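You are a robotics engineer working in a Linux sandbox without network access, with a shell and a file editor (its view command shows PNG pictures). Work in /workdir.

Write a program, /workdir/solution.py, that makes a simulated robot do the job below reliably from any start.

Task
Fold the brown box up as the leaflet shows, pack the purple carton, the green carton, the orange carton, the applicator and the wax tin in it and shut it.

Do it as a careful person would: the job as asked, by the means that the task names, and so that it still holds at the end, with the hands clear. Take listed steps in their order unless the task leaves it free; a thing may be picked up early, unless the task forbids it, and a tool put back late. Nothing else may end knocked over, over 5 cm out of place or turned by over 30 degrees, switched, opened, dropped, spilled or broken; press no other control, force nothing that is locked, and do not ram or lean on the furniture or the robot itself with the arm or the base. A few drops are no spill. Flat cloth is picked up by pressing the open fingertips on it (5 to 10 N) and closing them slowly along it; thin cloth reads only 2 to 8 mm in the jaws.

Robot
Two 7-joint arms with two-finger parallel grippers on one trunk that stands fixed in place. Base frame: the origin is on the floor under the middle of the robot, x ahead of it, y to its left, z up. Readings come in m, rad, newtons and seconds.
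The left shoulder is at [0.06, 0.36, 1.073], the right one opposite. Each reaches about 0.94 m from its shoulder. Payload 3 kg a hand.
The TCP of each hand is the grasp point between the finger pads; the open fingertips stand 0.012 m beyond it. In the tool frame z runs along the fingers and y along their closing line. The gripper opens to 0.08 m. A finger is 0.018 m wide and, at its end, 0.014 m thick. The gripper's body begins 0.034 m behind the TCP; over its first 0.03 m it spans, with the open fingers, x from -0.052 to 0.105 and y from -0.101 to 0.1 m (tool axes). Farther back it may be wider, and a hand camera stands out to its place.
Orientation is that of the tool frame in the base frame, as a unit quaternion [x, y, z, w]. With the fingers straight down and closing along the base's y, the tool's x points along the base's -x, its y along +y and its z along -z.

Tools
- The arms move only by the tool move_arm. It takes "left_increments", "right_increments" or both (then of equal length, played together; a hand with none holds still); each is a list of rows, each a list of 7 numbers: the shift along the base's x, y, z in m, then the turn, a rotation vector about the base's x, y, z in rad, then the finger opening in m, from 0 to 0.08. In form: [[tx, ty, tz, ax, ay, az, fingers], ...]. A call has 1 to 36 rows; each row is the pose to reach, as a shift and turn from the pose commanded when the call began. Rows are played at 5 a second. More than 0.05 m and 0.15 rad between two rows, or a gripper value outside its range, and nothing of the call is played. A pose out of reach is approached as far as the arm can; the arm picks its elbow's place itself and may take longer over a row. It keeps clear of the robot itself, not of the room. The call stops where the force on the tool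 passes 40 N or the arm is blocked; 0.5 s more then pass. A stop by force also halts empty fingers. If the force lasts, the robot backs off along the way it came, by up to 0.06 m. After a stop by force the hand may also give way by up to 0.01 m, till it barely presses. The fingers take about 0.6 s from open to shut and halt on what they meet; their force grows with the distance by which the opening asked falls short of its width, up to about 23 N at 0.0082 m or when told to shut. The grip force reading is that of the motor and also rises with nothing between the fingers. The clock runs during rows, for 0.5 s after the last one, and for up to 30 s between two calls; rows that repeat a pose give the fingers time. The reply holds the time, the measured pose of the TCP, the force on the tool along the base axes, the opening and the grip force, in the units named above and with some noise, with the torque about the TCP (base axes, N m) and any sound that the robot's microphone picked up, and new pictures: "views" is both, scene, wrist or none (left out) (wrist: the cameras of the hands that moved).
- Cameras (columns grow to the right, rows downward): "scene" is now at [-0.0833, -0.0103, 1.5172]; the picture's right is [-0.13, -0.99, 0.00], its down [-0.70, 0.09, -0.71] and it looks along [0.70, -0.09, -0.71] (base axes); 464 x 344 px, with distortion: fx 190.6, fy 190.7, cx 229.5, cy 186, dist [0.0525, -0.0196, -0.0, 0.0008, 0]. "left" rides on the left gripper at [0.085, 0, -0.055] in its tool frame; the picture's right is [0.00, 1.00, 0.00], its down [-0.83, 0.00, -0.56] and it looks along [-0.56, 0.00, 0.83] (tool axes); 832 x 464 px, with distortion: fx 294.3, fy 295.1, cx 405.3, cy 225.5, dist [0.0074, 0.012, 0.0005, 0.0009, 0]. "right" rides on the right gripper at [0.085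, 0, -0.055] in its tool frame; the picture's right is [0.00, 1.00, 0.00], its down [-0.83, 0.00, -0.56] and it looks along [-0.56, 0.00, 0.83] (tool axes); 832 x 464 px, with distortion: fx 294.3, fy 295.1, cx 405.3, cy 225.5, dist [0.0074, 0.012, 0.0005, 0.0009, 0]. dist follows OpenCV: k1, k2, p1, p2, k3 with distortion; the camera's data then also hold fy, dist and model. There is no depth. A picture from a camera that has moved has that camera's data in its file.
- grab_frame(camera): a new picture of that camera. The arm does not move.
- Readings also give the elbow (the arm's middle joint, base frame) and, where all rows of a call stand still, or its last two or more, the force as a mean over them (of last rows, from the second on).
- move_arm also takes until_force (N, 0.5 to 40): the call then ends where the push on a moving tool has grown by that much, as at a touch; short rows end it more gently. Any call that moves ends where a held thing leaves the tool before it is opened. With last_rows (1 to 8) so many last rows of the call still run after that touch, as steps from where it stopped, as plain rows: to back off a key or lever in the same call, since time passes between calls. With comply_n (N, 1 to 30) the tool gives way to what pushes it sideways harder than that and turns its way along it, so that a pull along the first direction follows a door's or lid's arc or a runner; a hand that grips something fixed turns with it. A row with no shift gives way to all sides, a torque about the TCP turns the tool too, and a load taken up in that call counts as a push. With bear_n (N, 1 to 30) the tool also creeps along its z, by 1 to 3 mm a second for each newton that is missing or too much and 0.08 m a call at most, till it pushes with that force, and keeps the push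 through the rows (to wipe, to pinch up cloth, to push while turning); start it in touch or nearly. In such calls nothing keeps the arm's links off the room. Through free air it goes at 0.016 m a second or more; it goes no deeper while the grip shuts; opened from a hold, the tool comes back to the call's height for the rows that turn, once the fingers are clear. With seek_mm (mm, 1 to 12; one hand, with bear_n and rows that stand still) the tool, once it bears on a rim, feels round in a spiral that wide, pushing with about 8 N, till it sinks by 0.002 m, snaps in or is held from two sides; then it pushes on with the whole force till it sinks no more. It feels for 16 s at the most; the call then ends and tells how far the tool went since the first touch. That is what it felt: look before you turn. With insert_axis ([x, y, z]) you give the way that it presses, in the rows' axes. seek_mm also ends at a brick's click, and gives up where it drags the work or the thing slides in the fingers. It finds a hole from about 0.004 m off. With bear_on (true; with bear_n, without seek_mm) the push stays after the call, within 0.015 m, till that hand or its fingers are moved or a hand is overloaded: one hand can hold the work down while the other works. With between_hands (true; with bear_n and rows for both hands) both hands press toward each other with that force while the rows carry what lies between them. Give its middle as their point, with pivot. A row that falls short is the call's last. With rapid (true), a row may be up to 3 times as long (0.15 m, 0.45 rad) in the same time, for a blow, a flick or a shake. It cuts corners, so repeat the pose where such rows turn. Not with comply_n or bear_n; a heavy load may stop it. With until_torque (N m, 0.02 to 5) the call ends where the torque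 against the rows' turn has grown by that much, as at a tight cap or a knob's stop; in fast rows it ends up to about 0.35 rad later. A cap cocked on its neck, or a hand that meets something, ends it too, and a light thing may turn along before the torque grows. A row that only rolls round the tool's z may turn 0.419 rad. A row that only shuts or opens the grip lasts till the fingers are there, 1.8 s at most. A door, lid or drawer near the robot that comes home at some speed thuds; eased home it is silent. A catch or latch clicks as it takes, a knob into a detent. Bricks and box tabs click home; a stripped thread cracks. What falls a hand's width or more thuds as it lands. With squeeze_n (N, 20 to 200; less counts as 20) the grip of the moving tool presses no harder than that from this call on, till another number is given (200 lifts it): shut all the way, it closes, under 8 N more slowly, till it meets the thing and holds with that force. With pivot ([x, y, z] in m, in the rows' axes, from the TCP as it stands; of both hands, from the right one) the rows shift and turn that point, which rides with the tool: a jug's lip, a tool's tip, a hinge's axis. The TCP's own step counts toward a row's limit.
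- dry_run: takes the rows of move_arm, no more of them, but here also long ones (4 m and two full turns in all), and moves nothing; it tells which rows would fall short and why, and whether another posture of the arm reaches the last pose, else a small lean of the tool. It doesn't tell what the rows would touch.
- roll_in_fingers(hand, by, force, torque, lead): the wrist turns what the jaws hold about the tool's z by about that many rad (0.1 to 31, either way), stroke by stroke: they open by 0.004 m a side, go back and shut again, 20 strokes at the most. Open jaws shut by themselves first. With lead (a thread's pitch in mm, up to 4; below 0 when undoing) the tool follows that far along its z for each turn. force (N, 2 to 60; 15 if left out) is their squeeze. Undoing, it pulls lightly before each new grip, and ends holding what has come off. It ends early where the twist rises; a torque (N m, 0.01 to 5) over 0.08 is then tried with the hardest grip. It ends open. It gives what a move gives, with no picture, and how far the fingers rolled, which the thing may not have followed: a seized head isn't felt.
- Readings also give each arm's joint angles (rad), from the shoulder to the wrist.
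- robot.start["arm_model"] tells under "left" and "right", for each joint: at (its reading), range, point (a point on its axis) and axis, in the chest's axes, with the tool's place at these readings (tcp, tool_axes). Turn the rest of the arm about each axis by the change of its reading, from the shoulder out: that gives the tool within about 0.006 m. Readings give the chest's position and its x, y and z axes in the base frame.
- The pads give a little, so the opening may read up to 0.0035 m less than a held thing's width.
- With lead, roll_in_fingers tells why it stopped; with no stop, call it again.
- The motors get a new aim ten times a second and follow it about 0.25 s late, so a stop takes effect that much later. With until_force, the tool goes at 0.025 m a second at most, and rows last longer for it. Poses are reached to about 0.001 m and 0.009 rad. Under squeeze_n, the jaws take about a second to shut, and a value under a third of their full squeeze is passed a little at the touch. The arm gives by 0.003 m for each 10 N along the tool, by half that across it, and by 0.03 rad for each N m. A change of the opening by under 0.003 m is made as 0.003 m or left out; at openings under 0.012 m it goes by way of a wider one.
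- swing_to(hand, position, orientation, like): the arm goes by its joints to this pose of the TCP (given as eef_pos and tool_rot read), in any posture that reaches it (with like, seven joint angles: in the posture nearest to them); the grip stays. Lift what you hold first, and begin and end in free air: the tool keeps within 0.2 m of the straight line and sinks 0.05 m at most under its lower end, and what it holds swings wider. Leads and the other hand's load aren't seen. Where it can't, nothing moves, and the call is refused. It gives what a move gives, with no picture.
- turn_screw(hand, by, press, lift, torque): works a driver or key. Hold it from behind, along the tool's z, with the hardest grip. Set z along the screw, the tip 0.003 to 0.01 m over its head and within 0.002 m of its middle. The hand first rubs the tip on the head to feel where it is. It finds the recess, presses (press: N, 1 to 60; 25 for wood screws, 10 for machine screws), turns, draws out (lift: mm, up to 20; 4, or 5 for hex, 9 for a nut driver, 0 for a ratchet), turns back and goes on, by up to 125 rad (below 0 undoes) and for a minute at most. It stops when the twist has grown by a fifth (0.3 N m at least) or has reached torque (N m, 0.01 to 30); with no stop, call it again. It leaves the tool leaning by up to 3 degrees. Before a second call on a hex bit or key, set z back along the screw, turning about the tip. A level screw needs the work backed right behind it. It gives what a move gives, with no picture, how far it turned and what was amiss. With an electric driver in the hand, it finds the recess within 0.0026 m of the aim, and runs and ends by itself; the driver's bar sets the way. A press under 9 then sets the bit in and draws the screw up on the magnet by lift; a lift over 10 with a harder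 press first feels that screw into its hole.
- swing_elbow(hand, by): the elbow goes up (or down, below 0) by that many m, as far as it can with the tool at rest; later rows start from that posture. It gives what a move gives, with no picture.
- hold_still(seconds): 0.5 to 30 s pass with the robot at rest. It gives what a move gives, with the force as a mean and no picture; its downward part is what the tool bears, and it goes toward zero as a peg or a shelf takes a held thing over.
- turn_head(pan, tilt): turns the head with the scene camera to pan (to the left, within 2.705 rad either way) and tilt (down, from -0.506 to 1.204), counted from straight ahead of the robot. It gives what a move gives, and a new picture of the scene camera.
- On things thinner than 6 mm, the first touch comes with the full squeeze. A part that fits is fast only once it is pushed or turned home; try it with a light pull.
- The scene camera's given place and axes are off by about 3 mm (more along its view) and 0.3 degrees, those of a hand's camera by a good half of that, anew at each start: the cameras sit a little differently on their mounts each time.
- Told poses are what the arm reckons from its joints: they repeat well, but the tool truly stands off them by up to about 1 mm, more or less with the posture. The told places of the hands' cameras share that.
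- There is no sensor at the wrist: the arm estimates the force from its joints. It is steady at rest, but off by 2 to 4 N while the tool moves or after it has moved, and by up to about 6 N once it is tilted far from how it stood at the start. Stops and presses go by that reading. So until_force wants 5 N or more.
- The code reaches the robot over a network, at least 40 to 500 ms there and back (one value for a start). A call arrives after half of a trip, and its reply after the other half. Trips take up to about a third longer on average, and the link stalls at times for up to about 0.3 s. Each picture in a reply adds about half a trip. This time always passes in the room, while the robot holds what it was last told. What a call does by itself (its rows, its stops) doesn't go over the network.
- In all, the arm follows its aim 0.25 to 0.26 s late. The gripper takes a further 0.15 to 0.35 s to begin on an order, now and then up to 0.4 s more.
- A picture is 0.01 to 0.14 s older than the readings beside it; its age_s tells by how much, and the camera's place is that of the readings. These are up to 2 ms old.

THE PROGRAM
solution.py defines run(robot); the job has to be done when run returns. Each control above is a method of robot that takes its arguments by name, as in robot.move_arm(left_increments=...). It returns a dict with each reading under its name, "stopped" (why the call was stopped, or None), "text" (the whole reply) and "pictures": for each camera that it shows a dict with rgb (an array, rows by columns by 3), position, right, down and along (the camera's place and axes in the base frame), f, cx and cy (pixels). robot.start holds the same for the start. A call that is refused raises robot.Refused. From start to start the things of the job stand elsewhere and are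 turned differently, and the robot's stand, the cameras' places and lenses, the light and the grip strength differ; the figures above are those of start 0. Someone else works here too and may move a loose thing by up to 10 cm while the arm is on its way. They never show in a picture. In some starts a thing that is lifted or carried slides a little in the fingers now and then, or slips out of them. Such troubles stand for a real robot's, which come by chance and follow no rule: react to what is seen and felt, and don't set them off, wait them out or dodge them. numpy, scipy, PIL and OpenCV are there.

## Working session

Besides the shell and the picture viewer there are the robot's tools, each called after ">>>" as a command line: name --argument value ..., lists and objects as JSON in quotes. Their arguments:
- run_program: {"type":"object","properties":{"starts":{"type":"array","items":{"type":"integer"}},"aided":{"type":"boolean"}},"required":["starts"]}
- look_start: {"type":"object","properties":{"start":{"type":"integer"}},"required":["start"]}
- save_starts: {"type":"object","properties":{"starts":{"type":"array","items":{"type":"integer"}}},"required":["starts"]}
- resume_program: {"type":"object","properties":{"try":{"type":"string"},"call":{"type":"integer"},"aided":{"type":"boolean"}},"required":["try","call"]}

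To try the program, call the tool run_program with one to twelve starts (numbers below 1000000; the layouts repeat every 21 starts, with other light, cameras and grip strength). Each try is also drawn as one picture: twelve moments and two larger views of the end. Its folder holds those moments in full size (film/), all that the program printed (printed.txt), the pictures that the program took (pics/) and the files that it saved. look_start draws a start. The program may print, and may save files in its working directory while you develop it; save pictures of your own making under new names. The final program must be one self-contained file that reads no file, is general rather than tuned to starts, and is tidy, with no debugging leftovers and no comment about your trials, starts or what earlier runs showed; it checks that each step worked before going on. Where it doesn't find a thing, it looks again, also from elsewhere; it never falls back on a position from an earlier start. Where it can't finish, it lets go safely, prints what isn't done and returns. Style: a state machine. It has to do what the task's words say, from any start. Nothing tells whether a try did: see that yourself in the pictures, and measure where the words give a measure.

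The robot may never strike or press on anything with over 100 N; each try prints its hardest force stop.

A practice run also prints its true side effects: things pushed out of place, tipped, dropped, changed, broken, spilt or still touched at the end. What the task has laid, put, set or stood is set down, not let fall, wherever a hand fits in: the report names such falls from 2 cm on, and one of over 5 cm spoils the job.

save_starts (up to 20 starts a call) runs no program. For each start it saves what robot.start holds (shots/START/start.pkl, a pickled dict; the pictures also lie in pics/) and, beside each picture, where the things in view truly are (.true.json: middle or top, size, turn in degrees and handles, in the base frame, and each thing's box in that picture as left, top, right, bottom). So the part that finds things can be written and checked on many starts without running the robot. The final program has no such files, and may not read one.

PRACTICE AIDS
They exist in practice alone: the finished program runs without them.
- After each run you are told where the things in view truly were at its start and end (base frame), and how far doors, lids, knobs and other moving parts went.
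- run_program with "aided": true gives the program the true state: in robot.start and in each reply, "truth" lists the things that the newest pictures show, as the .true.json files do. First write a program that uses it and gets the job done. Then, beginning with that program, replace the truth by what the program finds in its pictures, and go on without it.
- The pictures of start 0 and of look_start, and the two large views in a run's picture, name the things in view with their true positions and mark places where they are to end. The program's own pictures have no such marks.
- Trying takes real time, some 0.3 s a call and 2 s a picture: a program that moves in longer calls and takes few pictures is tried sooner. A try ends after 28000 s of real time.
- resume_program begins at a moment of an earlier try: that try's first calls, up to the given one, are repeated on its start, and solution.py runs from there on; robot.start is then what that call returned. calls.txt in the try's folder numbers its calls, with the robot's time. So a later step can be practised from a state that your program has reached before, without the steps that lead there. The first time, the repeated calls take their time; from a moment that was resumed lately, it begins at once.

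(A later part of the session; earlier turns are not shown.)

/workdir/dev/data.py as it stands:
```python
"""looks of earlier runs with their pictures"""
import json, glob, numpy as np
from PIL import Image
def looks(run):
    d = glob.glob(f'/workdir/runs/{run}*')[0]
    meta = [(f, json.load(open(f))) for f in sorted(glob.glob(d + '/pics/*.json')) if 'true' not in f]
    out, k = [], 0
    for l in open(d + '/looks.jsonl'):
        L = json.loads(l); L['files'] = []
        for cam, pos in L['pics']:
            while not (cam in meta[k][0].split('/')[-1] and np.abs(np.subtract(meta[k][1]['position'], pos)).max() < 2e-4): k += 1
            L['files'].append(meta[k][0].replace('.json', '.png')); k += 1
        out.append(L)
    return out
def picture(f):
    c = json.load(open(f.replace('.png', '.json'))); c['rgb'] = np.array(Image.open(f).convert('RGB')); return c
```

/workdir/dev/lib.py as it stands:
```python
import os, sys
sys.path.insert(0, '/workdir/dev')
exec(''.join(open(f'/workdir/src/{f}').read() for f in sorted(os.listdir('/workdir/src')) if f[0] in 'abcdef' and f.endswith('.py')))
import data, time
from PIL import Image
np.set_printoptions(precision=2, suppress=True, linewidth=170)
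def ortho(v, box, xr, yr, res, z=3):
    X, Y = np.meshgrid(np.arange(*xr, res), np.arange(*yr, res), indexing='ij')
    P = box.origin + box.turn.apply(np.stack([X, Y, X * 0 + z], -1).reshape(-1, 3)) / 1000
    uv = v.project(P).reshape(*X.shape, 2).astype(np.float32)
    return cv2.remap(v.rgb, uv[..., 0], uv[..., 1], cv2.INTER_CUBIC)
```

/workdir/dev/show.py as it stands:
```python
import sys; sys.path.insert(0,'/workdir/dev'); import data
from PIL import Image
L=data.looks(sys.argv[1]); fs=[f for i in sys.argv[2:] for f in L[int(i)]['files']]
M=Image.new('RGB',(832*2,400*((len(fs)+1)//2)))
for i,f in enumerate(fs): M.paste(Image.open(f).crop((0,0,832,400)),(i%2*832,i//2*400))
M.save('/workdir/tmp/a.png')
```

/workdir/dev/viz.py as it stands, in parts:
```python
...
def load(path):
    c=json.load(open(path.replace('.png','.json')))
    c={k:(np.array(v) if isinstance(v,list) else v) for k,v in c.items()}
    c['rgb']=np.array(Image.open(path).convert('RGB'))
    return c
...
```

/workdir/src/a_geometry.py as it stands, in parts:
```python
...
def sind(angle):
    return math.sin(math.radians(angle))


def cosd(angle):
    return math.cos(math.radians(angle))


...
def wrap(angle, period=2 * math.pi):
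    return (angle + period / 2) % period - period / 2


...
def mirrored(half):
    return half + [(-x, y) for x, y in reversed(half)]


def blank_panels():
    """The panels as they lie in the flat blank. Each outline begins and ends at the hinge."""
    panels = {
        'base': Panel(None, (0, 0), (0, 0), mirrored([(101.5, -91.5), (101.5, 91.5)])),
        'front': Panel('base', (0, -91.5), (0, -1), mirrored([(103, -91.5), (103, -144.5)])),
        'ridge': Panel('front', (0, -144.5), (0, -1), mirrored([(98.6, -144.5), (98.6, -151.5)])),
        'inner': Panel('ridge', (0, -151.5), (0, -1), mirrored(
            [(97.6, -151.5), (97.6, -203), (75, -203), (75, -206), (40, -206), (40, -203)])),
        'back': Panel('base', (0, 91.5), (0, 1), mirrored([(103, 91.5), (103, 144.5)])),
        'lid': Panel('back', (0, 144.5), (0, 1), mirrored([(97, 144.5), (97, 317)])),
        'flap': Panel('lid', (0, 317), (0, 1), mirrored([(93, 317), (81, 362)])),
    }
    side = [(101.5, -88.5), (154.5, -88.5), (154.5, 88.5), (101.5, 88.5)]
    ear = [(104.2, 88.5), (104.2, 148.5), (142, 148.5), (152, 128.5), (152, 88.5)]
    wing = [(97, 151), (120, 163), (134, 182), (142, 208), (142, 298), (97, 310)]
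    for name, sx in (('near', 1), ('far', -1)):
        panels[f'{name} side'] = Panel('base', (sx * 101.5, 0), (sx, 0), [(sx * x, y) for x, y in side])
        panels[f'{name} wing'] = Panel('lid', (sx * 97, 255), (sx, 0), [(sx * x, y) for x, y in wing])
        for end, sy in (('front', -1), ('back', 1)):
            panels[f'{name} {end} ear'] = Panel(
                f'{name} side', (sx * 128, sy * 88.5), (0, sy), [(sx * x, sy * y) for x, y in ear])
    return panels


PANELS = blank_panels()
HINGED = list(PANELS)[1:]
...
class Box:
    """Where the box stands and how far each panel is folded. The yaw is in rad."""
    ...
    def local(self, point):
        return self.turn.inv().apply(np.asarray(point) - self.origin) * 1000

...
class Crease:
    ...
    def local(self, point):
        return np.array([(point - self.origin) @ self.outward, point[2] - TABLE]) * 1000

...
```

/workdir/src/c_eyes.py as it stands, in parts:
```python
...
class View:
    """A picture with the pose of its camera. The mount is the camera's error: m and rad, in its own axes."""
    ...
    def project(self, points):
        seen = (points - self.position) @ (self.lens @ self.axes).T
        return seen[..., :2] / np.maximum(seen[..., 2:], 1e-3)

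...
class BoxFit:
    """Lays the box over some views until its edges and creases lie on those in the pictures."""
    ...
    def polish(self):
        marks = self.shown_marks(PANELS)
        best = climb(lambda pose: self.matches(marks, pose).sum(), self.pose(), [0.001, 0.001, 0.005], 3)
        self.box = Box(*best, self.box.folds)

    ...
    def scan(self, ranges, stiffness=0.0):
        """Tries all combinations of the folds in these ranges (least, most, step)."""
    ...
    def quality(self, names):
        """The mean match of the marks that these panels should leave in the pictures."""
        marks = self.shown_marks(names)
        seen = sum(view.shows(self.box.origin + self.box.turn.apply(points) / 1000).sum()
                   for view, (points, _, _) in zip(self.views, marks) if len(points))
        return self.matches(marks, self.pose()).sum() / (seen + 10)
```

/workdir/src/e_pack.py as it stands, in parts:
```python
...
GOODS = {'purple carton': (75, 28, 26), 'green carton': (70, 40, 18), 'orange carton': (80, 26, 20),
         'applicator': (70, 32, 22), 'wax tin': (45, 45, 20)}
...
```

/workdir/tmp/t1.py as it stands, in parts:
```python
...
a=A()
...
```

View /workdir/tmp/a.png

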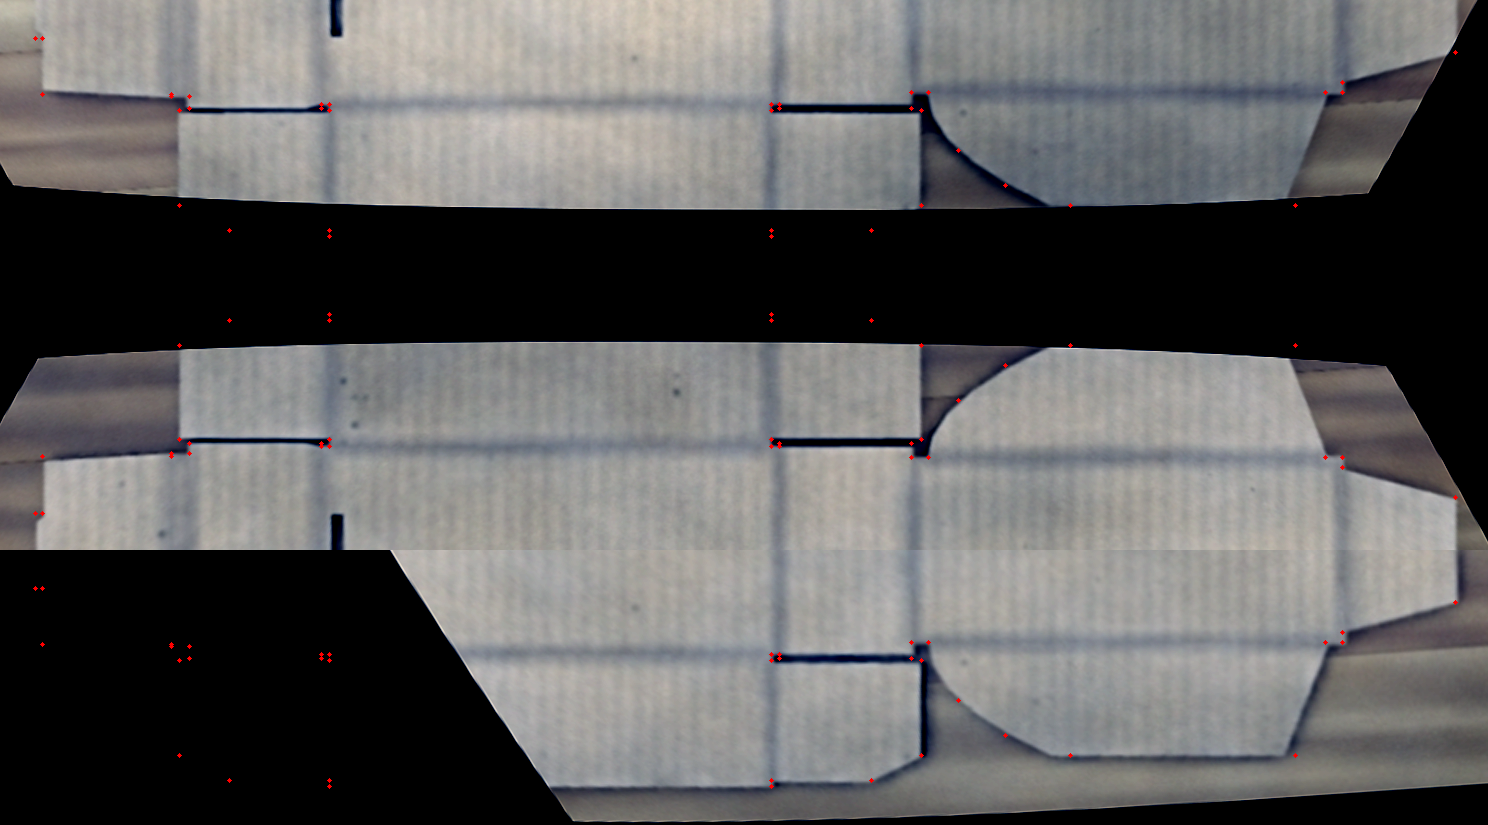

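```bash
cd /workdir; python3 - <<'E'
s=open('src/a_geometry.py').read()
s=s.replace("[(97.6, -151.5), (97.6, -203), (75, -203), (75, -206), (40, -206), (40, -203)]","[(98.6, -151.5), (96, -202.7), (74, -202.7), (73, -205.7), (42, -205.7), (41, -202.7)]")
s=s.replace("mirrored([(103, 91.5), (103, 144.5)])","mirrored([(101.5, 91.5), (101.5, 144.5)])")
s=s.replace("ear = [(104.2, 88.5), (104.2, 148.5), (142, 148.5), (152, 128.5), (152, 88.5)]","ear = [(104.5, 88.5), (104.5, 148.5), (142.5, 148.5), (152.5, 128.5), (152.5, 88.5)]")
s=s.replace("wing = [(97, 151), (120, 163), (134, 182), (142, 208), (142, 298), (97, 310)]","wing = [(97, 151.5), (108, 154), (120, 163), (133, 181.5), (142, 200), (142, 294.5), (97, 310.5)]")
open('src/a_geometry.py','w').write(s)
E
cat > tmp/v5.py <<'E'
exec(open('/workdir/dev/lib.py').read())
import pickle; cal=pickle.load(open('/workdir/tmp/cal.pkl','rb'))
SH=dict(zip(['near side','far side','near front ear','near back ear','far front ear','far back ear','front','ridge','inner','back','lid','flap','near wing','far wing'],'RS LS RFE RBE LFE LBE FW WT IW BW LID FL RW LW'.split()))
run=sys.argv[1]; m,pose=cal[run]; L=data.looks(run)
prev=Box(*L[1]['true'])
for i,l in enumerate(L):
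    if i<2 or l['kind']!='box' or (i>52 and i<len(L)-2): continue
    tb=Box(*l['true']); V=[View(data.picture(f),m) for f in l['files']]
    f=BoxFit(V,tb); f.polish(); f.polish(); e=tb.local(f.box.origin); out=f'{i} d {e[:2]} {math.degrees(wrap(f.box.yaw-tb.yaw)):.2f} q {f.quality(PANELS):.2f} '
    for n in HINGED:
        g=BoxFit(V,f.box); tr,sc=g.scan({n:(-10,130,1)})
        d=g.box.folds[n]-tb.folds[n]; ch=abs(tb.folds[n]-prev.folds[n])>2.5
        far=sc[np.abs(tr[n]-tb.folds[n])>8].max(); near=sc[np.abs(tr[n]-tb.folds[n])<=3].max()
        if ch: out+=f' *{SH[n]}={tb.folds[n]:.0f}({d:+.1f} {near:.0f}/{far:.0f})'
        elif abs(d)>3: out+=f' {SH[n]}={tb.folds[n]:.0f}({d:+.0f})'
    print(out,flush=True); prev=tb
E
(time python3 tmp/v5.py 071_start0 > tmp/o0.txt) 2>&1 | grep real & python3 tmp/v5.py 071_start5 > tmp/o5.txt; wait; cat tmp/o0.txt
```

```text
real	1m38.318s
2 d [ 0.03 -0.37] 0.15 q 1.01  *RS=6(+0.5 94/66) RW=0(+13) LFE=0(+4)
3 d [ 0.33 -0.42] -0.03 q 0.96  *RS=25(-0.4 93/73) RW=0(+13)
4 d [ 0.32 -0.26] 0.06 q 0.99  *RS=83(+0.3 153/73) RW=0(+13) *RFE=-4(-0.4 21/10) *RBE=-4(-0.4 34/8)
5 d [-0.26 -0.46] 0.01 q 1.06  RW=0(-10) RFE=-4(+127)
6 d [ 0.45 -0.56] -0.03 q 0.95  RW=0(+12) *LS=4(+0.2 125/78)
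7 d [ 0.1  -0.34] 0.07 q 0.96  RW=0(+16) *LS=27(+1.3 143/115) LFE=0(+112) LBE=0(-3)
8 d [-0.04 -0.37] 0.08 q 0.93  *LS=82(-1.0 179/96) LFE=-0(+98)
9 d [-0.05 -0.82] 0.07 q 0.96  LFE=-0(+99)
10 d [-0.   -0.31] 0.08 q 1.00  RW=0(+12) *RBE=54(-0.2 58/23) LFE=-0(+93)
11 d [-0.14 -0.35] 0.13 q 0.98  RW=0(+12) LFE=-0(+99) *LBE=60(+0.1 46/18)
12 d [0. 0.] 0.15 q 0.99  RW=0(+12) *LFE=82(+0.3 39/10)
13 d [-0.06 -0.4 ] 0.17 q 1.00  RW=0(+12) *RFE=80(-0.4 53/16)
14 d [-0.3  -0.51] 0.01 q 0.96  *WT=7(-0.3 91/36) FL=0(-10) RW=0(+10)
15 d [-0.1  -0.82] 0.11 q 0.97  *WT=20(-0.8 82/41) FL=0(-10)
16 d [-0.17 -0.8 ] -0.03 q 0.92  *WT=30(-1.9 89/57) FL=0(-10) RW=0(+11)
17 d [ 0.09 -0.68] 0.09 q 0.99  *WT=69(-1.2 187/108) FL=0(-10)
18 d [-0.26 -0.55] -0.07 q 1.01  RW=0(+6)
19 d [ 0.05 -0.95] -0.07 q 0.92  *FW=32(-0.7 138/25) *WT=54(-0.1 131/84) FL=0(+125) *RBE=48(-0.8 31/13) *LS=82(-0.5 205/88) *LBE=49(-0.4 19/4)
20 d [-0.07 -0.71] 0.08 q 0.99  *FW=90(-0.5 120/83) *WT=82(-0.2 120/84) *IW=97(+0.1 87/60) FL=0(-10) *RS=89(+0.1 119/59) RW=0(+11) *RFE=90(+6.4 0/14) *RBE=43(-0.4 28/9) *LS=89(+0.1 131/61) *LFE=90(+5.4 11/16)
21 d [-0.16 -1.  ] 0.00 q 0.96  *WT=89(-3.1 80/71) *IW=90(+1.8 63/62) RFE=90(+9)
22 d [-0.06 -0.31] -0.03 q 1.08  RFE=90(+8) LFE=90(+10)
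23 d [ 0.28 -0.51] 0.09 q 1.07  *FL=7(+0.8 87/51) RFE=90(+8) LFE=90(+3)
24 d [ 0.06 -0.33] 0.03 q 1.00  *FL=34(-0.5 94/75) RFE=90(+8) LFE=90(+8)
25 d [ 0.46 -0.25] 0.02 q 1.03  RW=0(-6) RFE=90(+10) LFE=90(+9)
26 d [ 0.37 -0.6 ] 0.05 q 0.93  RW=0(+5) RFE=90(+8) LFE=90(+3)
27 d [ 0.   -0.26] 0.06 q 1.00  *FL=73(-0.3 95/54) RFE=90(+10) LFE=90(+9)
28 d [ 0.29 -0.66] 0.01 q 1.01  RW=0(+4) RFE=90(+8) LFE=90(+9)
29 d [ 0.14 -0.35] 0.00 q 0.98  *FL=97(+0.1 117/65) RW=0(+5) RFE=90(+12) LFE=90(+7)
30 d [-0.05 -0.71] -0.06 q 1.05  FW=90(-4) RFE=90(+13) LFE=90(+8)
31 d [-0.01 -0.86] -0.03 q 0.98  *RW=49(-0.2 93/49) RFE=90(+10) LFE=90(+8)
32 d [-0.02 -0.25] -0.04 q 0.97  IW=90(+4) RFE=90(+8) *LW=4(+0.5 88/48) LFE=90(+10)
33 d [-0.33 -0.06] -0.08 q 0.96  RW=49(+4) RFE=90(+8) *LW=18(+1.0 89/69) LFE=90(+8)
34 d [ 0.25 -0.36] 0.02 q 0.98  RFE=90(+8) LFE=90(+10)
35 d [ 0.16 -1.  ] 0.00 q 0.95  RW=49(+6) RFE=90(+11) LW=21(+5) LFE=90(+10)
36 d [-0.01 -0.31] 0.07 q 0.98  RW=49(+6) RFE=90(+8) *LW=32(-2.4 100/85) LFE=90(+8)
37 d [ 0.24 -0.74] 0.09 q 0.90  RFE=90(+7) LFE=90(+10)
38 d [-0.07 -0.27] 0.03 q 0.97  RW=49(-11) RFE=90(+8) *LW=57(-0.7 134/97) LFE=90(+8)
39 d [-0.71 -1.11] 0.00 q 0.91 
40 d [ 0.15 -1.22] 0.00 q 1.00  RFE=90(+7) *RBE=87(+0.1 48/11) LFE=90(+9) *LBE=85(+0.2 50/26)
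41 d [ 0.06 -1.05] 0.09 q 0.93  *BW=16(+0.2 243/81) FL=97(-65) RFE=90(+7)
42 d [-0.1 -1. ] 0.06 q 0.91  *BW=30(+0.5 192/46) FL=97(-54) RW=49(-5) LFE=90(+7)
43 d [-0.09 -0.69] 0.15 q 0.87  FL=97(-107) RFE=90(+5) LFE=90(+8)
47 d [-0.2  -0.69] 0.06 q 0.87  FL=97(-107) RFE=90(+6) LFE=90(+6)
51 d [-0.14 -0.51] 0.17 q 0.90  FL=97(-107) RFE=90(+5) LFE=90(+9)
83 d [-0.09 -0.74] 0.03 q 0.83  FL=97(-34) LFE=90(+3)
84 d [ 0.68 -0.17] 0.21 q 0.34  *BW=90(-4.1 -47/43) *LID=89(-4.2 49/75) FL=97(-54) *RW=88(-25.9 7/27) RFE=90(+4) *RBE=90(-5.7 18/17) *LW=88(-40.9 -35/49) LFE=90(+4) *LBE=90(-5.7 5/3)
```

```bash
cd /workdir; cat > tmp/v6.py <<'E'
exec(open('/workdir/dev/lib.py').read())
import pickle; cal=pickle.load(open('/workdir/tmp/cal.pkl','rb'))
# gain of the wrong optimum over the truth for untouched hinges
for run in sys.argv[1:]:
  m,pose=cal[run]; L=data.looks(run); G=collections.defaultdict(list)
  for i,l in enumerate(L):
    if i<2 or l['kind']!='box' or i>52: continue
    tb=Box(*l['true']); V=[View(data.picture(f),m) for f in l['files']]
    f=BoxFit(V,tb); f.polish(); f.polish()
    for n in HINGED:
        g=BoxFit(V,f.box); tr,sc=g.scan({n:(-10,130,1)})
        d=g.box.folds[n]-tb.folds[n]; at=sc[np.argmin(np.abs(tr[n]-tb.folds[n]))]
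        if abs(d)>3: G[n].append((i,round(d),round(sc.max()-at)))
  for n,g in G.items(): print(run,n,sorted(g,key=lambda a:-a[2])[:8])
E
python3 tmp/v6.py 071_start0 > tmp/o0.txt & python3 tmp/v6.py 071_start5 > tmp/o55.txt; wait; cat tmp/o0.txt tmp/o55.txt; grep -o "^[0-9]* d [^q]*q [0-9.]*\|\*[^)]*)" tmp/o5.txt | tr '\n' ' ' | sed 's/ \([0-9]* d\)/\n\1/g' | awk 'length>45' | cut -c1-200
```

```text
071_start0 near wing [(2, 13, 4), (10, 12, 3), (12, 12, 3), (13, 12, 3), (18, 6, 3), (28, 4, 3), (3, 13, 2), (4, 13, 2)]
071_start0 far front ear [(47, 6, 15), (51, 9, 14), (43, 8, 13), (20, 5, 12), (11, 99, 9), (9, 99, 8), (25, 9, 7), (27, 9, 7)]
071_start0 near front ear [(47, 6, 22), (43, 5, 18), (20, 6, 17), (51, 5, 14), (38, 8, 7), (32, 8, 6), (34, 8, 6), (37, 7, 6)]
071_start0 far back ear [(7, -3, 1)]
071_start0 flap [(42, -54, 13), (41, -65, 10), (14, -10, 0), (15, -10, 0), (16, -10, 0), (17, -10, 0), (19, 125, 0), (20, -10, 0)]
071_start0 ridge [(21, -3, 2)]
071_start0 front [(30, -4, 3)]
071_start0 inner [(32, 4, 7)]
071_start0 far wing [(35, 5, 5)]
071_start5 far front ear [(27, 27, 12), (39, 18, 12), (31, 11, 11), (38, 15, 11), (30, 12, 10), (33, 14, 9), (44, 16, 9), (12, 99, 8)]
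071_start5 near wing [(29, -6, 8), (40, 11, 6), (13, 12, 5), (44, 6, 5), (16, 13, 4), (27, 11, 4), (5, 13, 3), (7, 12, 3)]
071_start5 near front ear [(27, 33, 16), (31, 11, 7), (35, 14, 7), (36, 15, 7), (30, 11, 6), (32, 11, 6), (38, 17, 6), (33, 14, 5)]
071_start5 far back ear [(9, -4, 0)]
071_start5 flap [(48, -52, 23), (22, 5, 1), (17, -10, 0), (18, -10, 0), (19, -10, 0), (20, -10, 0), (21, -10, 0), (23, -10, 0)]
071_start5 front [(42, -30, 52), (43, -30, 43), (44, -31, 28), (39, 4, 19), (33, -4, 15), (40, -3, 5), (29, -4, 2)]
071_start5 ridge [(43, 14, 41), (42, 14, 39), (44, 10, 26)]
071_start5 inner [(43, 10, 34), (42, 12, 33), (44, 9, 23)]
071_start5 far wing [(49, -3, 3)]
2 d [-0.03  0.81] 0.09 q 1.02 *RS=7(+0.9 99/76)
3 d [0.02 0.5 ] 0.06 q 1.02 *RS=14(-0.7 96/66)
4 d [0.21 0.95] 0.15 q 1.02 *RS=34(-0.1 153/102)
5 d [0.11 0.43] 0.06 q 1.01 *RS=83(+0.3 160/76) *RFE=-4(+0.1 20/9) *RBE=-4(+0.1 36/10)
7 d [0.12 0.57] 0.15 q 0.95 *LS=5(-0.3 126/82)
8 d [0.48 0.72] 0.04 q 0.94 *LS=11(+0.0 123/82)
9 d [0.4  0.68] 0.11 q 0.99 *LS=29(+0.6 160/129)
10 d [0.23 0.9 ] 0.00 q 0.95 *RS=85(-0.3 130/71) *RFE=-8(-0.4 12/11) *RBE=-8(-0.5 22/12)
11 d [0.27 0.39] -0.03 q 0.88 *LS=82(-1.0 153/90)
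13 d [0.17 0.71] -0.07 q 1.01 *RBE=56(+0.4 51/20)
14 d [0.21 0.71] 0.15 q 0.98 *LBE=61(+0.8 47/14)
15 d [0.21 0.75] 0.10 q 1.00 *LFE=81(+0.1 38/14)
16 d [0.   0.51] 0.15 q 1.05 *RFE=78(-0.1 50/11)
17 d [-0.34  0.35] 0.06 q 1.05 *WT=7(-0.7 99/34)
23 d [-0.06  0.6 ] 0.06 q 0.94 *WT=27(-0.3 94/58)
24 d [-0.22  0.8 ] 0.06 q 1.01 *WT=68(+0.1 165/84)
26 d [-0.4  0.4] 0.15 q 1.00 *FW=31(-0.6 157/52) *WT=53(-0.9 138/96) *RS=86(+0.2 166/74) *RBE=48(-0.5 32/13) *LS=82(-0.5 205/83) *LBE=51(+1.2 17/3)
27 d [0.26 0.14] -0.04 q 1.05 *FW=90(+0.2 118/83) *WT=70(+0.1 121/64) *IW=108(+0.6 86/59) *RS=88(-1.5 123/69) *RFE=90(+33.4 12/20) *LS=88(-0.4 132/67) *LFE=90(+27.4 8/16)
30 d [0.2  0.66] -0.03 q 1.14 *FL=10(+0.3 89/48)
31 d [-0.16  0.4 ] -0.06 q 1.07 *FL=33(-1.9 110/68)
36 d [0.2 0.8] 0.00 q 1.07 *FL=74(+0.0 132/71)
37 d [0.2 0.6] -0.04 q 1.09 *FL=94(-0.1 128/68)
38 d [0.5  0.57] 0.00 q 1.02 *RW=28(+1.4 74/57)
39 d [0.35 0.87] 0.01 q 1.04 *RW=49(-1.0 105/56)
40 d [0.26 1.22] -0.01 q 0.98 *WT=74(+2.5 39/25) *IW=98(+1.6 40/30)
42 d [-0.03  0.88] -0.07 q 0.89 *LW=12(-0.3 89/57)
43 d [0.23 1.01] 0.00 q 0.92 *LW=39(+0.1 113/100)
44 d [ 0.36 -0.22] 0.08 q 0.91 *LW=53(-1.6 118/94)
45 d [0.2 0.4] 0.04 q 0.94 *FW=52(-0.5 81/32) *WT=59(+0.4 61/28) *IW=56(-0.5 61/19) *RFE=84(-1.1 31/23) *LFE=84(-0.1 8/5)
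46 d [ 0.46 -0.14] 0.11 q 0.99 *RBE=87(+0.6 53/24) *LBE=83(+0.8 52/22)
47 d [0.43 0.25] 0.12 q 0.98 *BW=14(+0.5 221/47)
48 d [ 0.31 -0.  ] 0.06 q 0.91 *BW=29(+0.2 220/29)
85 d [-0.05  0.49] -0.03 q 0.89 *WT=55(-0.2 81/19) *IW=60(-0.4 80/25) *BW=24(+0.3 233/48)
86 d [0.16 0.46] 0.11 q 0.97 *BW=0(-0.3 195/43) 
```

```bash
cd /workdir; python3 dev/show.py 071_start0 44 45 46 47 49 50 81
```

```text
(no output)
```

View /workdir/tmp/a.png

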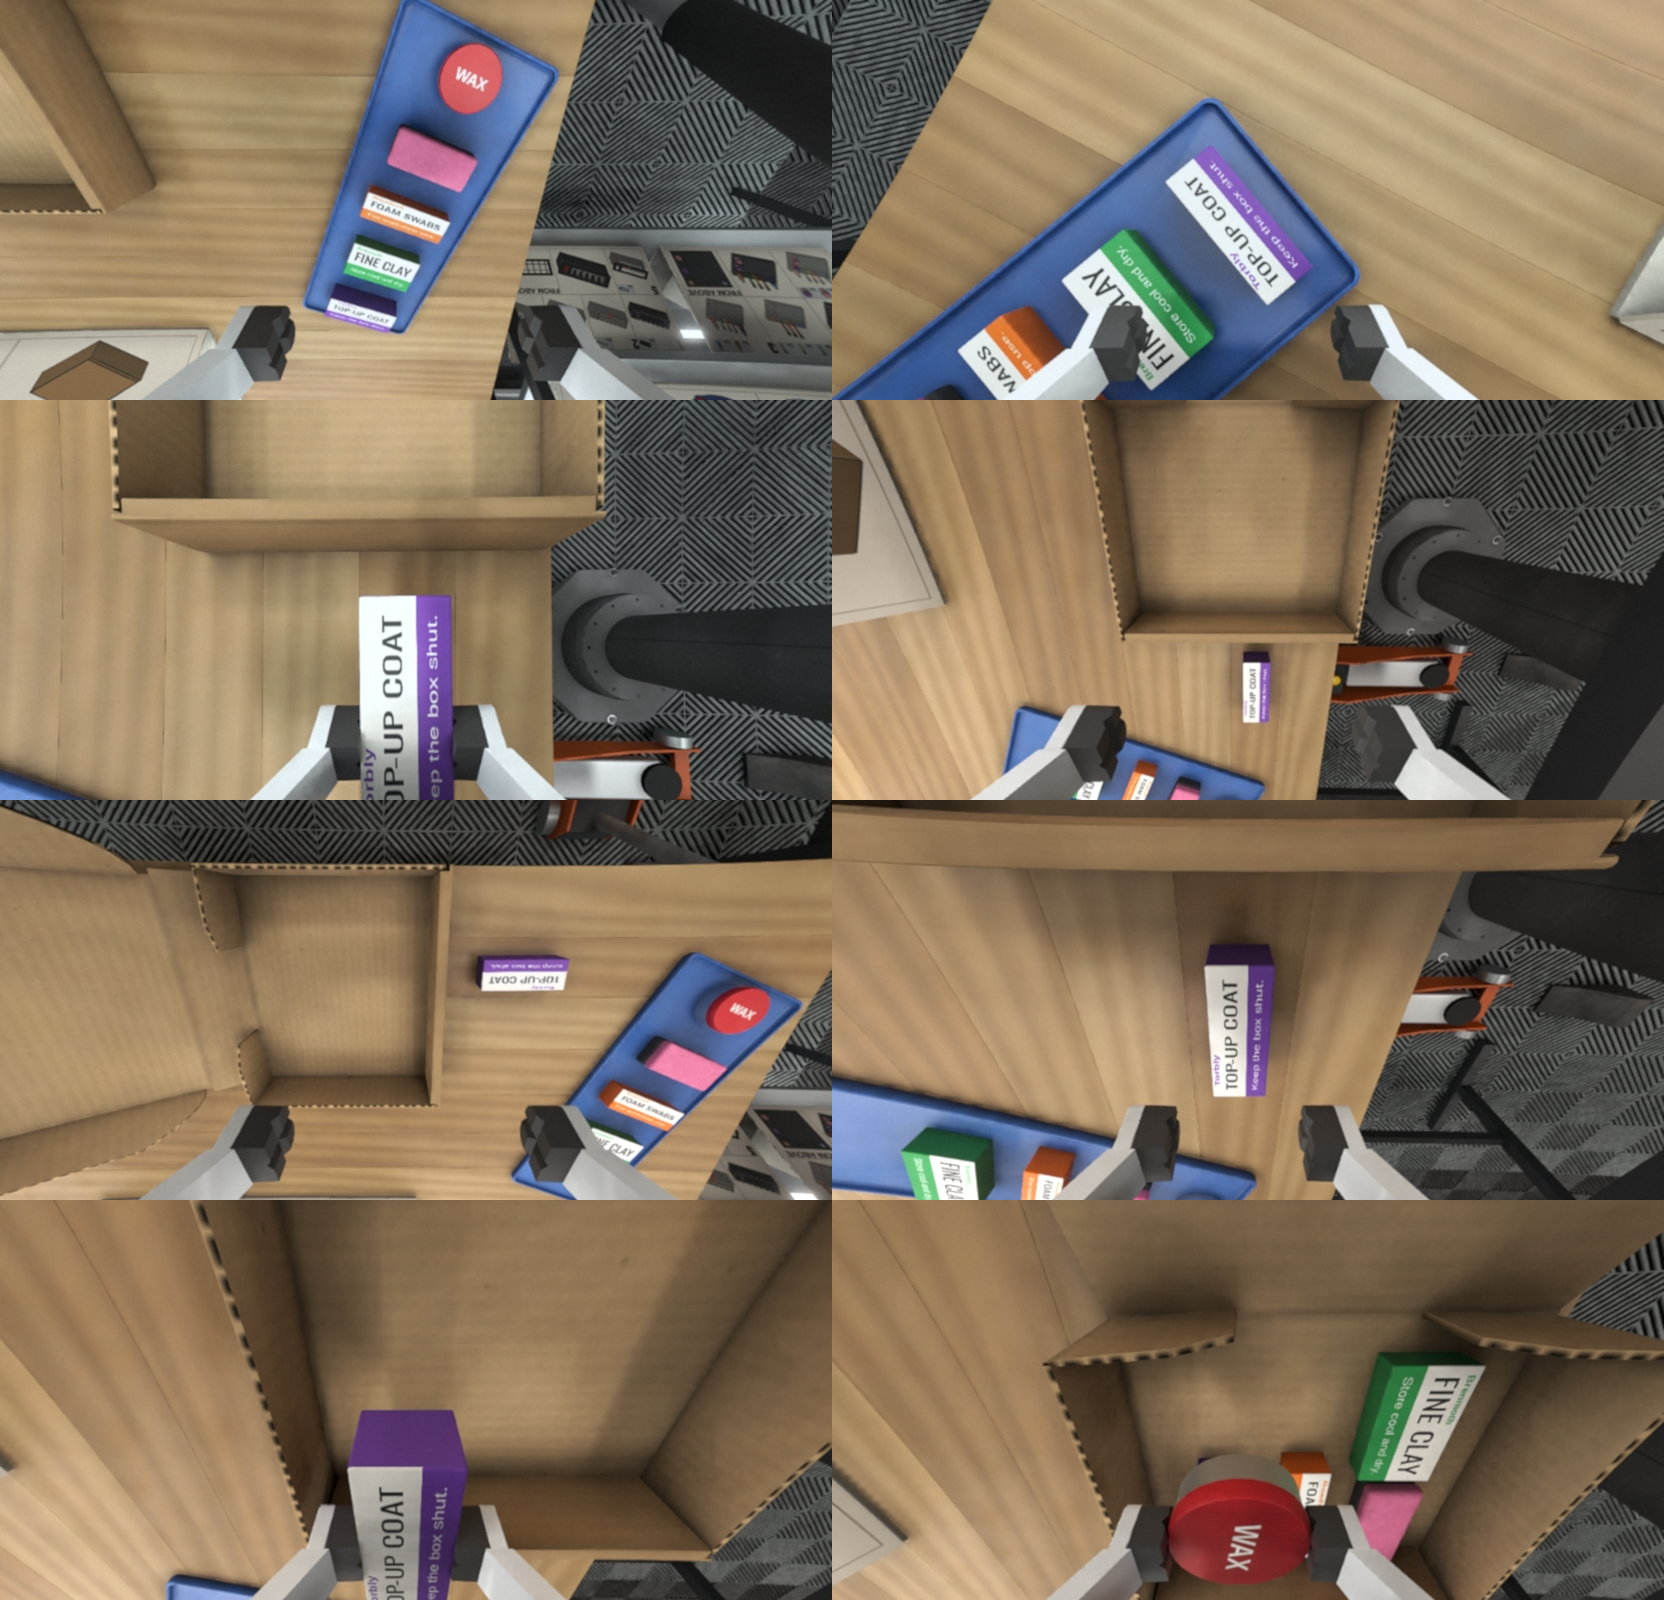

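```bash
cd /workdir; ls shots/3 shots/3/pics; python3 - <<'E'
import json
t=json.load(open('/workdir/shots/3/pics/000_left.true.json'))
t=t if isinstance(t,list) else t['things']
for x in t: print({k:v for k,v in x.items() if k in('name','centre','size','yaw','tilt','box')}) if 'brown box ' not in x['name'] else 0
E
python3 - <<'E'
from PIL import Image
M=Image.new('RGB',(416*4,232*5))
for i in range(20): M.paste(Image.open(f'/workdir/shots/{i}/pics/000_left.png').resize((416,232)),(i%4*416,i//4*232))
M.save('/workdir/tmp/a.png')
E
```

```text
shots/3:
pics
start.pkl

shots/3/pics:
000_left.json
000_left.png
000_left.true.json
000_right.json
000_right.png
000_right.true.json
000_scene.json
000_scene.png
000_scene.true.json
{'name': 'brown box', 'centre': [0.728, -0.317, 0.741], 'size': [0.203, 0.183, 0.003], 'yaw': -173.0, 'tilt': 0, 'box': [-55, 116, 107, 287]}
{'name': 'purple carton', 'centre': [0.851, 0.165, 0.757], 'size': [0.075, 0.028, 0.026], 'yaw': 130.0, 'tilt': 0, 'box': [361, 272, 415, 319]}
{'name': 'green carton', 'centre': [0.801, 0.123, 0.753], 'size': [0.07, 0.04, 0.018], 'yaw': 130.0, 'tilt': 0, 'box': [324, 240, 385, 293]}
{'name': 'orange carton', 'centre': [0.753, 0.081, 0.754], 'size': [0.08, 0.026, 0.02], 'yaw': 130.0, 'tilt': 0, 'box': [286, 209, 348, 265]}
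{'name': 'applicator', 'centre': [0.708, 0.043, 0.755], 'size': [0.07, 0.032, 0.022], 'yaw': 130.0, 'tilt': 0, 'box': [243, 176, 308, 235]}
{'name': 'wax tin', 'centre': [0.658, 0.001, 0.754], 'size': [0.046, 0.044, 0.02], 'yaw': 130.0, 'tilt': 0, 'box': [194, 140, 250, 188]}
{'name': 'blue goods tray', 'centre': [0.756, 0.084, 0.744], 'size': [0.13, 0.32, 0.009], 'yaw': 130.0, 'tilt': 0, 'box': [168, 95, 438, 322]}
```

View /workdir/tmp/a.png

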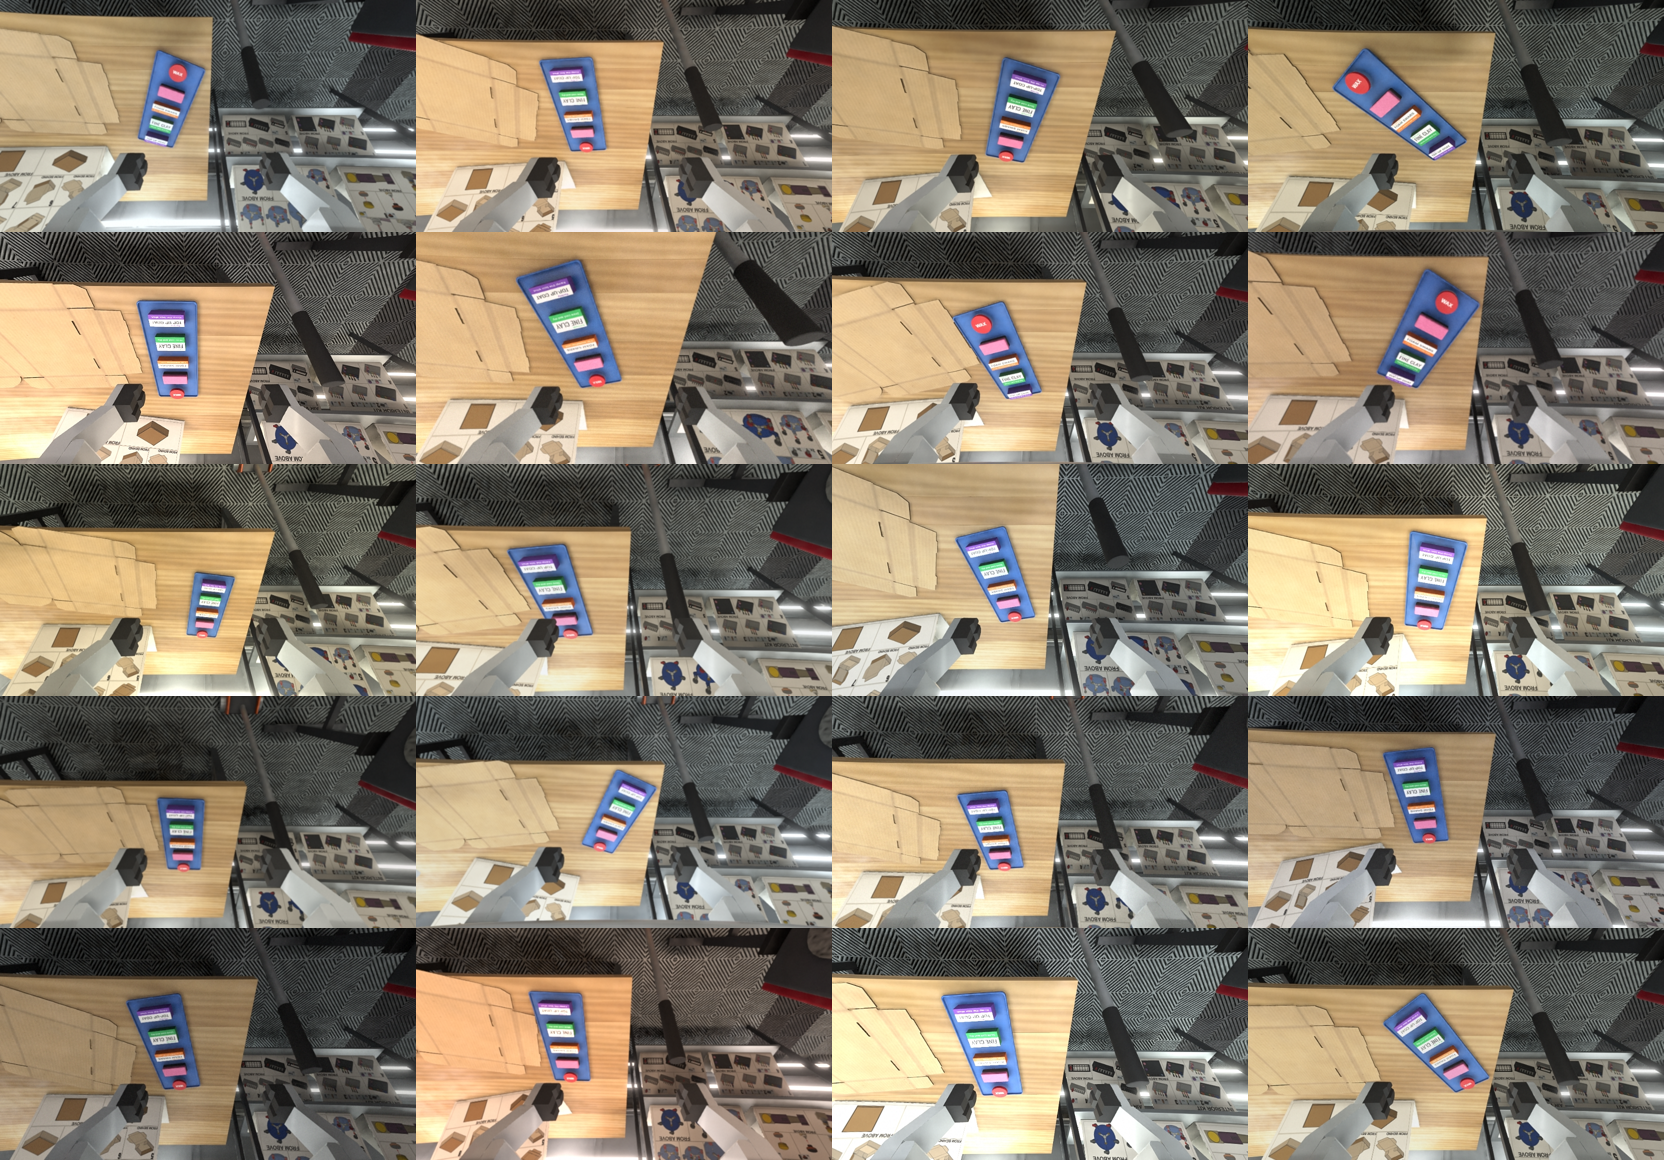

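```bash
cd /workdir; cat > tmp/g1.py <<'E'
exec(open('/workdir/dev/lib.py').read())
import json, matplotlib; matplotlib.use('Agg'); import matplotlib.pyplot as plt
def corners(t,size,shrink=0):
    c=np.array([(x,y,z) for x in (-.5,.5) for y in (-.5,.5) for z in (-.5,.5)])*(np.array(size)-shrink)/1000
    if size[0]==size[1]: c=np.array([(cosd(a)*.5,sind(a)*.5,z) for a in range(0,360,30) for z in (.2,.5)])*(np.array(size)-shrink)/1000
    return np.array(t['centre'])+Rot.from_euler('z',t['yaw'],degrees=True).apply(c)
sets=[]
for i in range(20):
    t=json.load(open(f'shots/{i}/pics/000_left.true.json')); t=t if isinstance(t,list) else t['things']
    sets.append((f'shots/{i}/pics/000_left.png',{x['name']:x for x in t}))
for run in ('071_start0','071_start5'):
    for l in data.looks(run):
        if l['kind']=='box' and l['t']>1350: sets+= [(f,l['things']) for f in l['files']]
fig,ax=plt.subplots(1,2,figsize=(17,9)); col=dict(zip(GOODS,['purple','green','darkorange','hotpink','red']))
rng=np.random.default_rng(0)
for f,T in sets:
    v=View(data.picture(f)); im=cv2.GaussianBlur(v.rgb,(3,3),0); hsv=cv2.cvtColor(im,cv2.COLOR_RGB2HSV_FULL).astype(float)
    log=np.log(im+8.0); ch=np.stack([log[...,0]-log[...,1],log[...,2]-log[...,1]],-1)
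    wood=(hsv[...,0]>12)&(hsv[...,0]<42)&(hsv[...,1]>50)&(hsv[...,2]>60)&v.free; ref=np.median(ch[wood],0)
    allm=np.zeros(v.free.shape,np.uint8); out=[]
    for n in GOODS:
        if n not in T: continue
        m=np.zeros(v.free.shape,np.uint8); cv2.fillConvexPoly(m,cv2.convexHull(v.project(corners(T[n],GOODS[n],6)).astype(np.int32)),1)
        cv2.fillConvexPoly(allm,cv2.convexHull(v.project(corners(T[n],GOODS[n],-8)).astype(np.int32)),1)
        out.append(((m>0)&v.free,col[n],40))
    near=cv2.dilate(allm,np.ones((61,61)))&~allm
    out.insert(0,((near>0)&v.free,'k',150))
    for m,c,k in out:
        if m.sum()<5: continue
        j=rng.integers(m.sum(),size=k); h=hsv[m][j]; ax[0].plot((h[:,0]*360/256+90)%360-90,h[:,1],'.',ms=1.5,color=c); p=ch[m][j]-ref; ax[1].plot(p[:,0],p[:,1],'.',ms=1.5,color=c)
ax[0].grid(); ax[1].grid(); plt.tight_layout(); plt.savefig('tmp/a.png',dpi=95)
E
python3 tmp/g1.py
```

```text
Traceback (most recent call last):
  File "/workdir/tmp/g1.py", line 2, in <module>
    import json, matplotlib; matplotlib.use('Agg'); import matplotlib.pyplot as plt
    ^^^^^^^^^^^^^^^^^^^^^^^
ModuleNotFoundError: No module named 'matplotlib'
```

View /workdir/tmp/a.png

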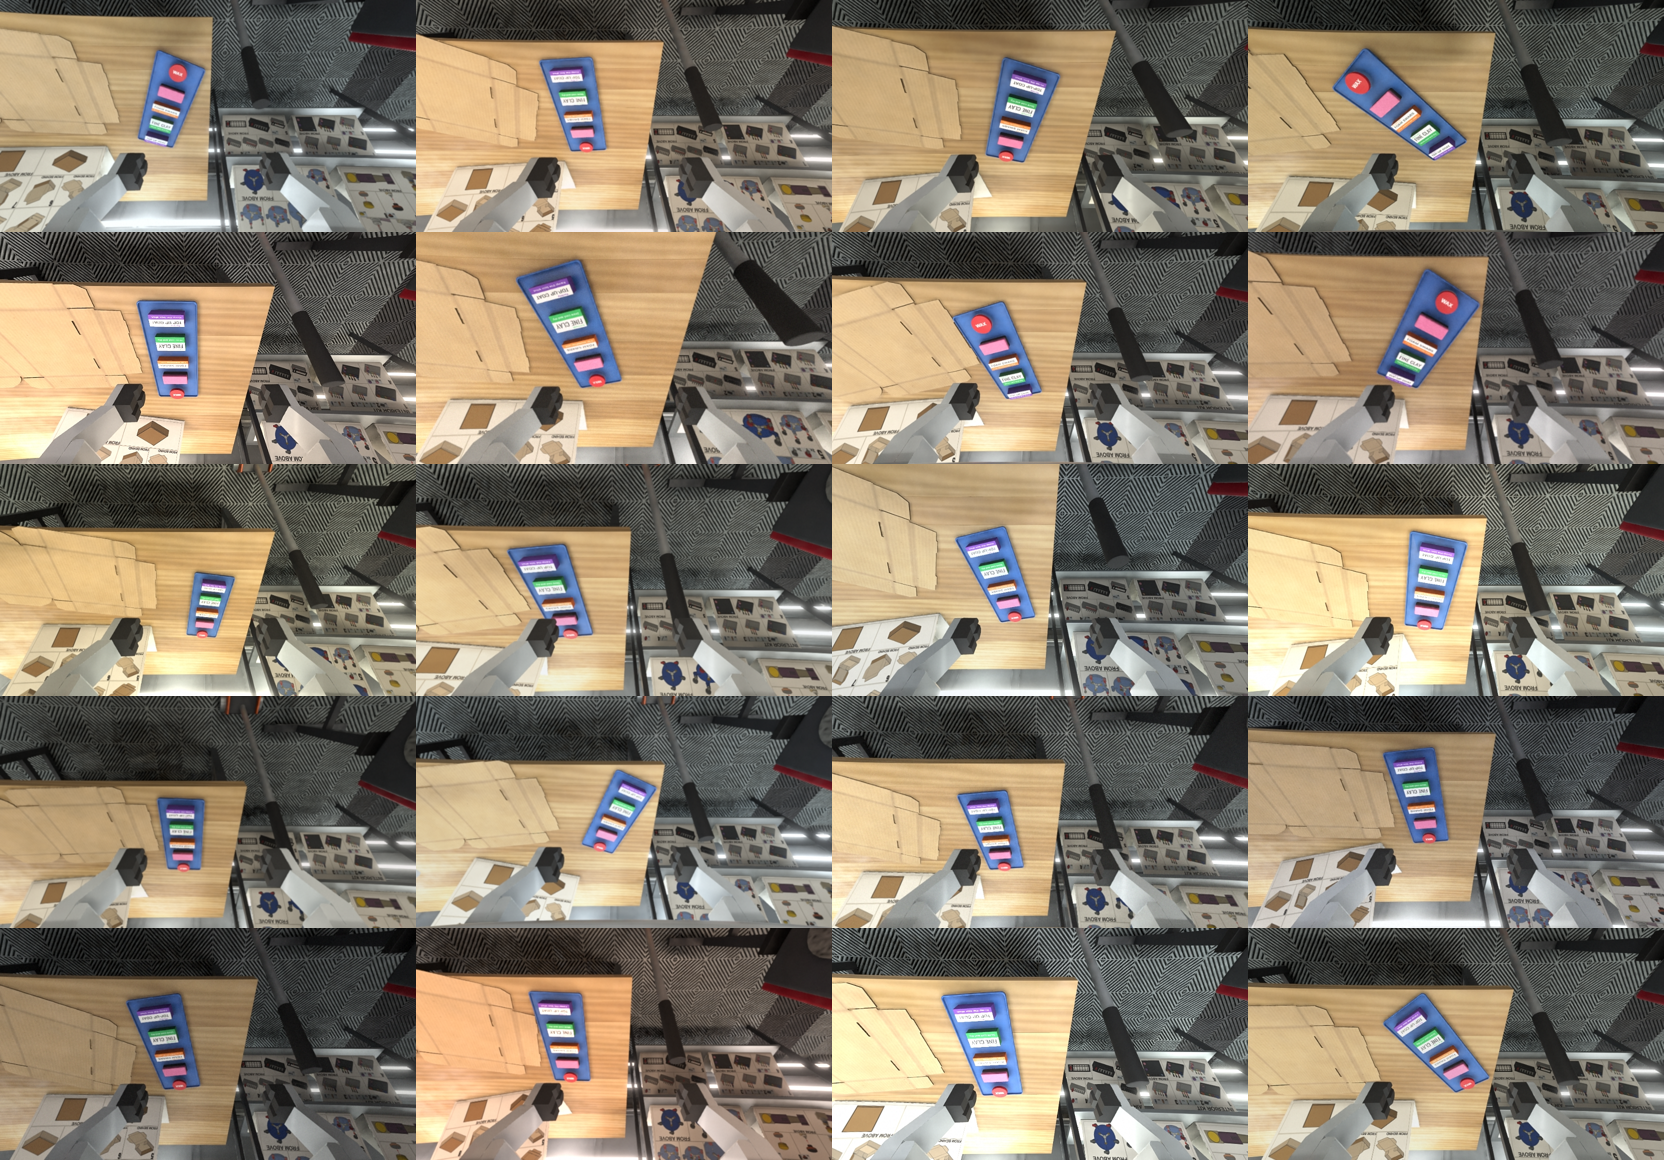

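```bash
cd /workdir; python3 - <<'E'
s=open('tmp/g1.py').read()
s=s.replace("import json, matplotlib; matplotlib.use('Agg'); import matplotlib.pyplot as plt","import json")
s=s.replace("fig,ax=plt.subplots(1,2,figsize=(17,9)); col=dict(zip(GOODS,['purple','green','darkorange','hotpink','red']))","""C=np.full((760,1500,3),255,np.uint8); col=dict(zip(GOODS,[(130,0,200),(0,160,0),(255,140,0),(255,105,200),(255,0,0)]))
def A(h,s): return int((h+160)*2),int(740-s*2.8)
def B(a,b): return int(1060+a*230),int(440-b*230)
for h in range(-150,200,30): cv2.line(C,A(h,0),A(h,255),(220,220,220)); cv2.putText(C,str(h),A(h,-5),0,.4,(0,0,0))
for q in range(0,256,50): cv2.line(C,A(-160,q),A(200,q),(220,220,220))
for a in np.arange(-1.5,2,.5): cv2.line(C,B(a,-1.3),B(a,1.8),(200,200,200)); cv2.line(C,B(-1.4,a),B(1.9,a),(200,200,200)); cv2.putText(C,str(a),B(a,-1.35),0,.4,(0,0,0)); cv2.putText(C,str(a),B(1.75,a),0,.4,(0,0,0))""")
s=s.replace("'k',150","(0,0,0),100")
s=s[:s.index("        j=rng")]+"""        j=rng.integers(m.sum(),size=k); h=hsv[m][j]; p=ch[m][j]-ref
        for a,b in zip(h,p): cv2.circle(C,A((a[0]*360/256+160)%360-160,a[1]),1,c,-1); cv2.circle(C,B(*b),1,c,-1)
Image.fromarray(C).save('tmp/a.png')
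"""
open('tmp/g1.py','w').write(s)
E
python3 tmp/g1.py
```

```text
(no output)
```

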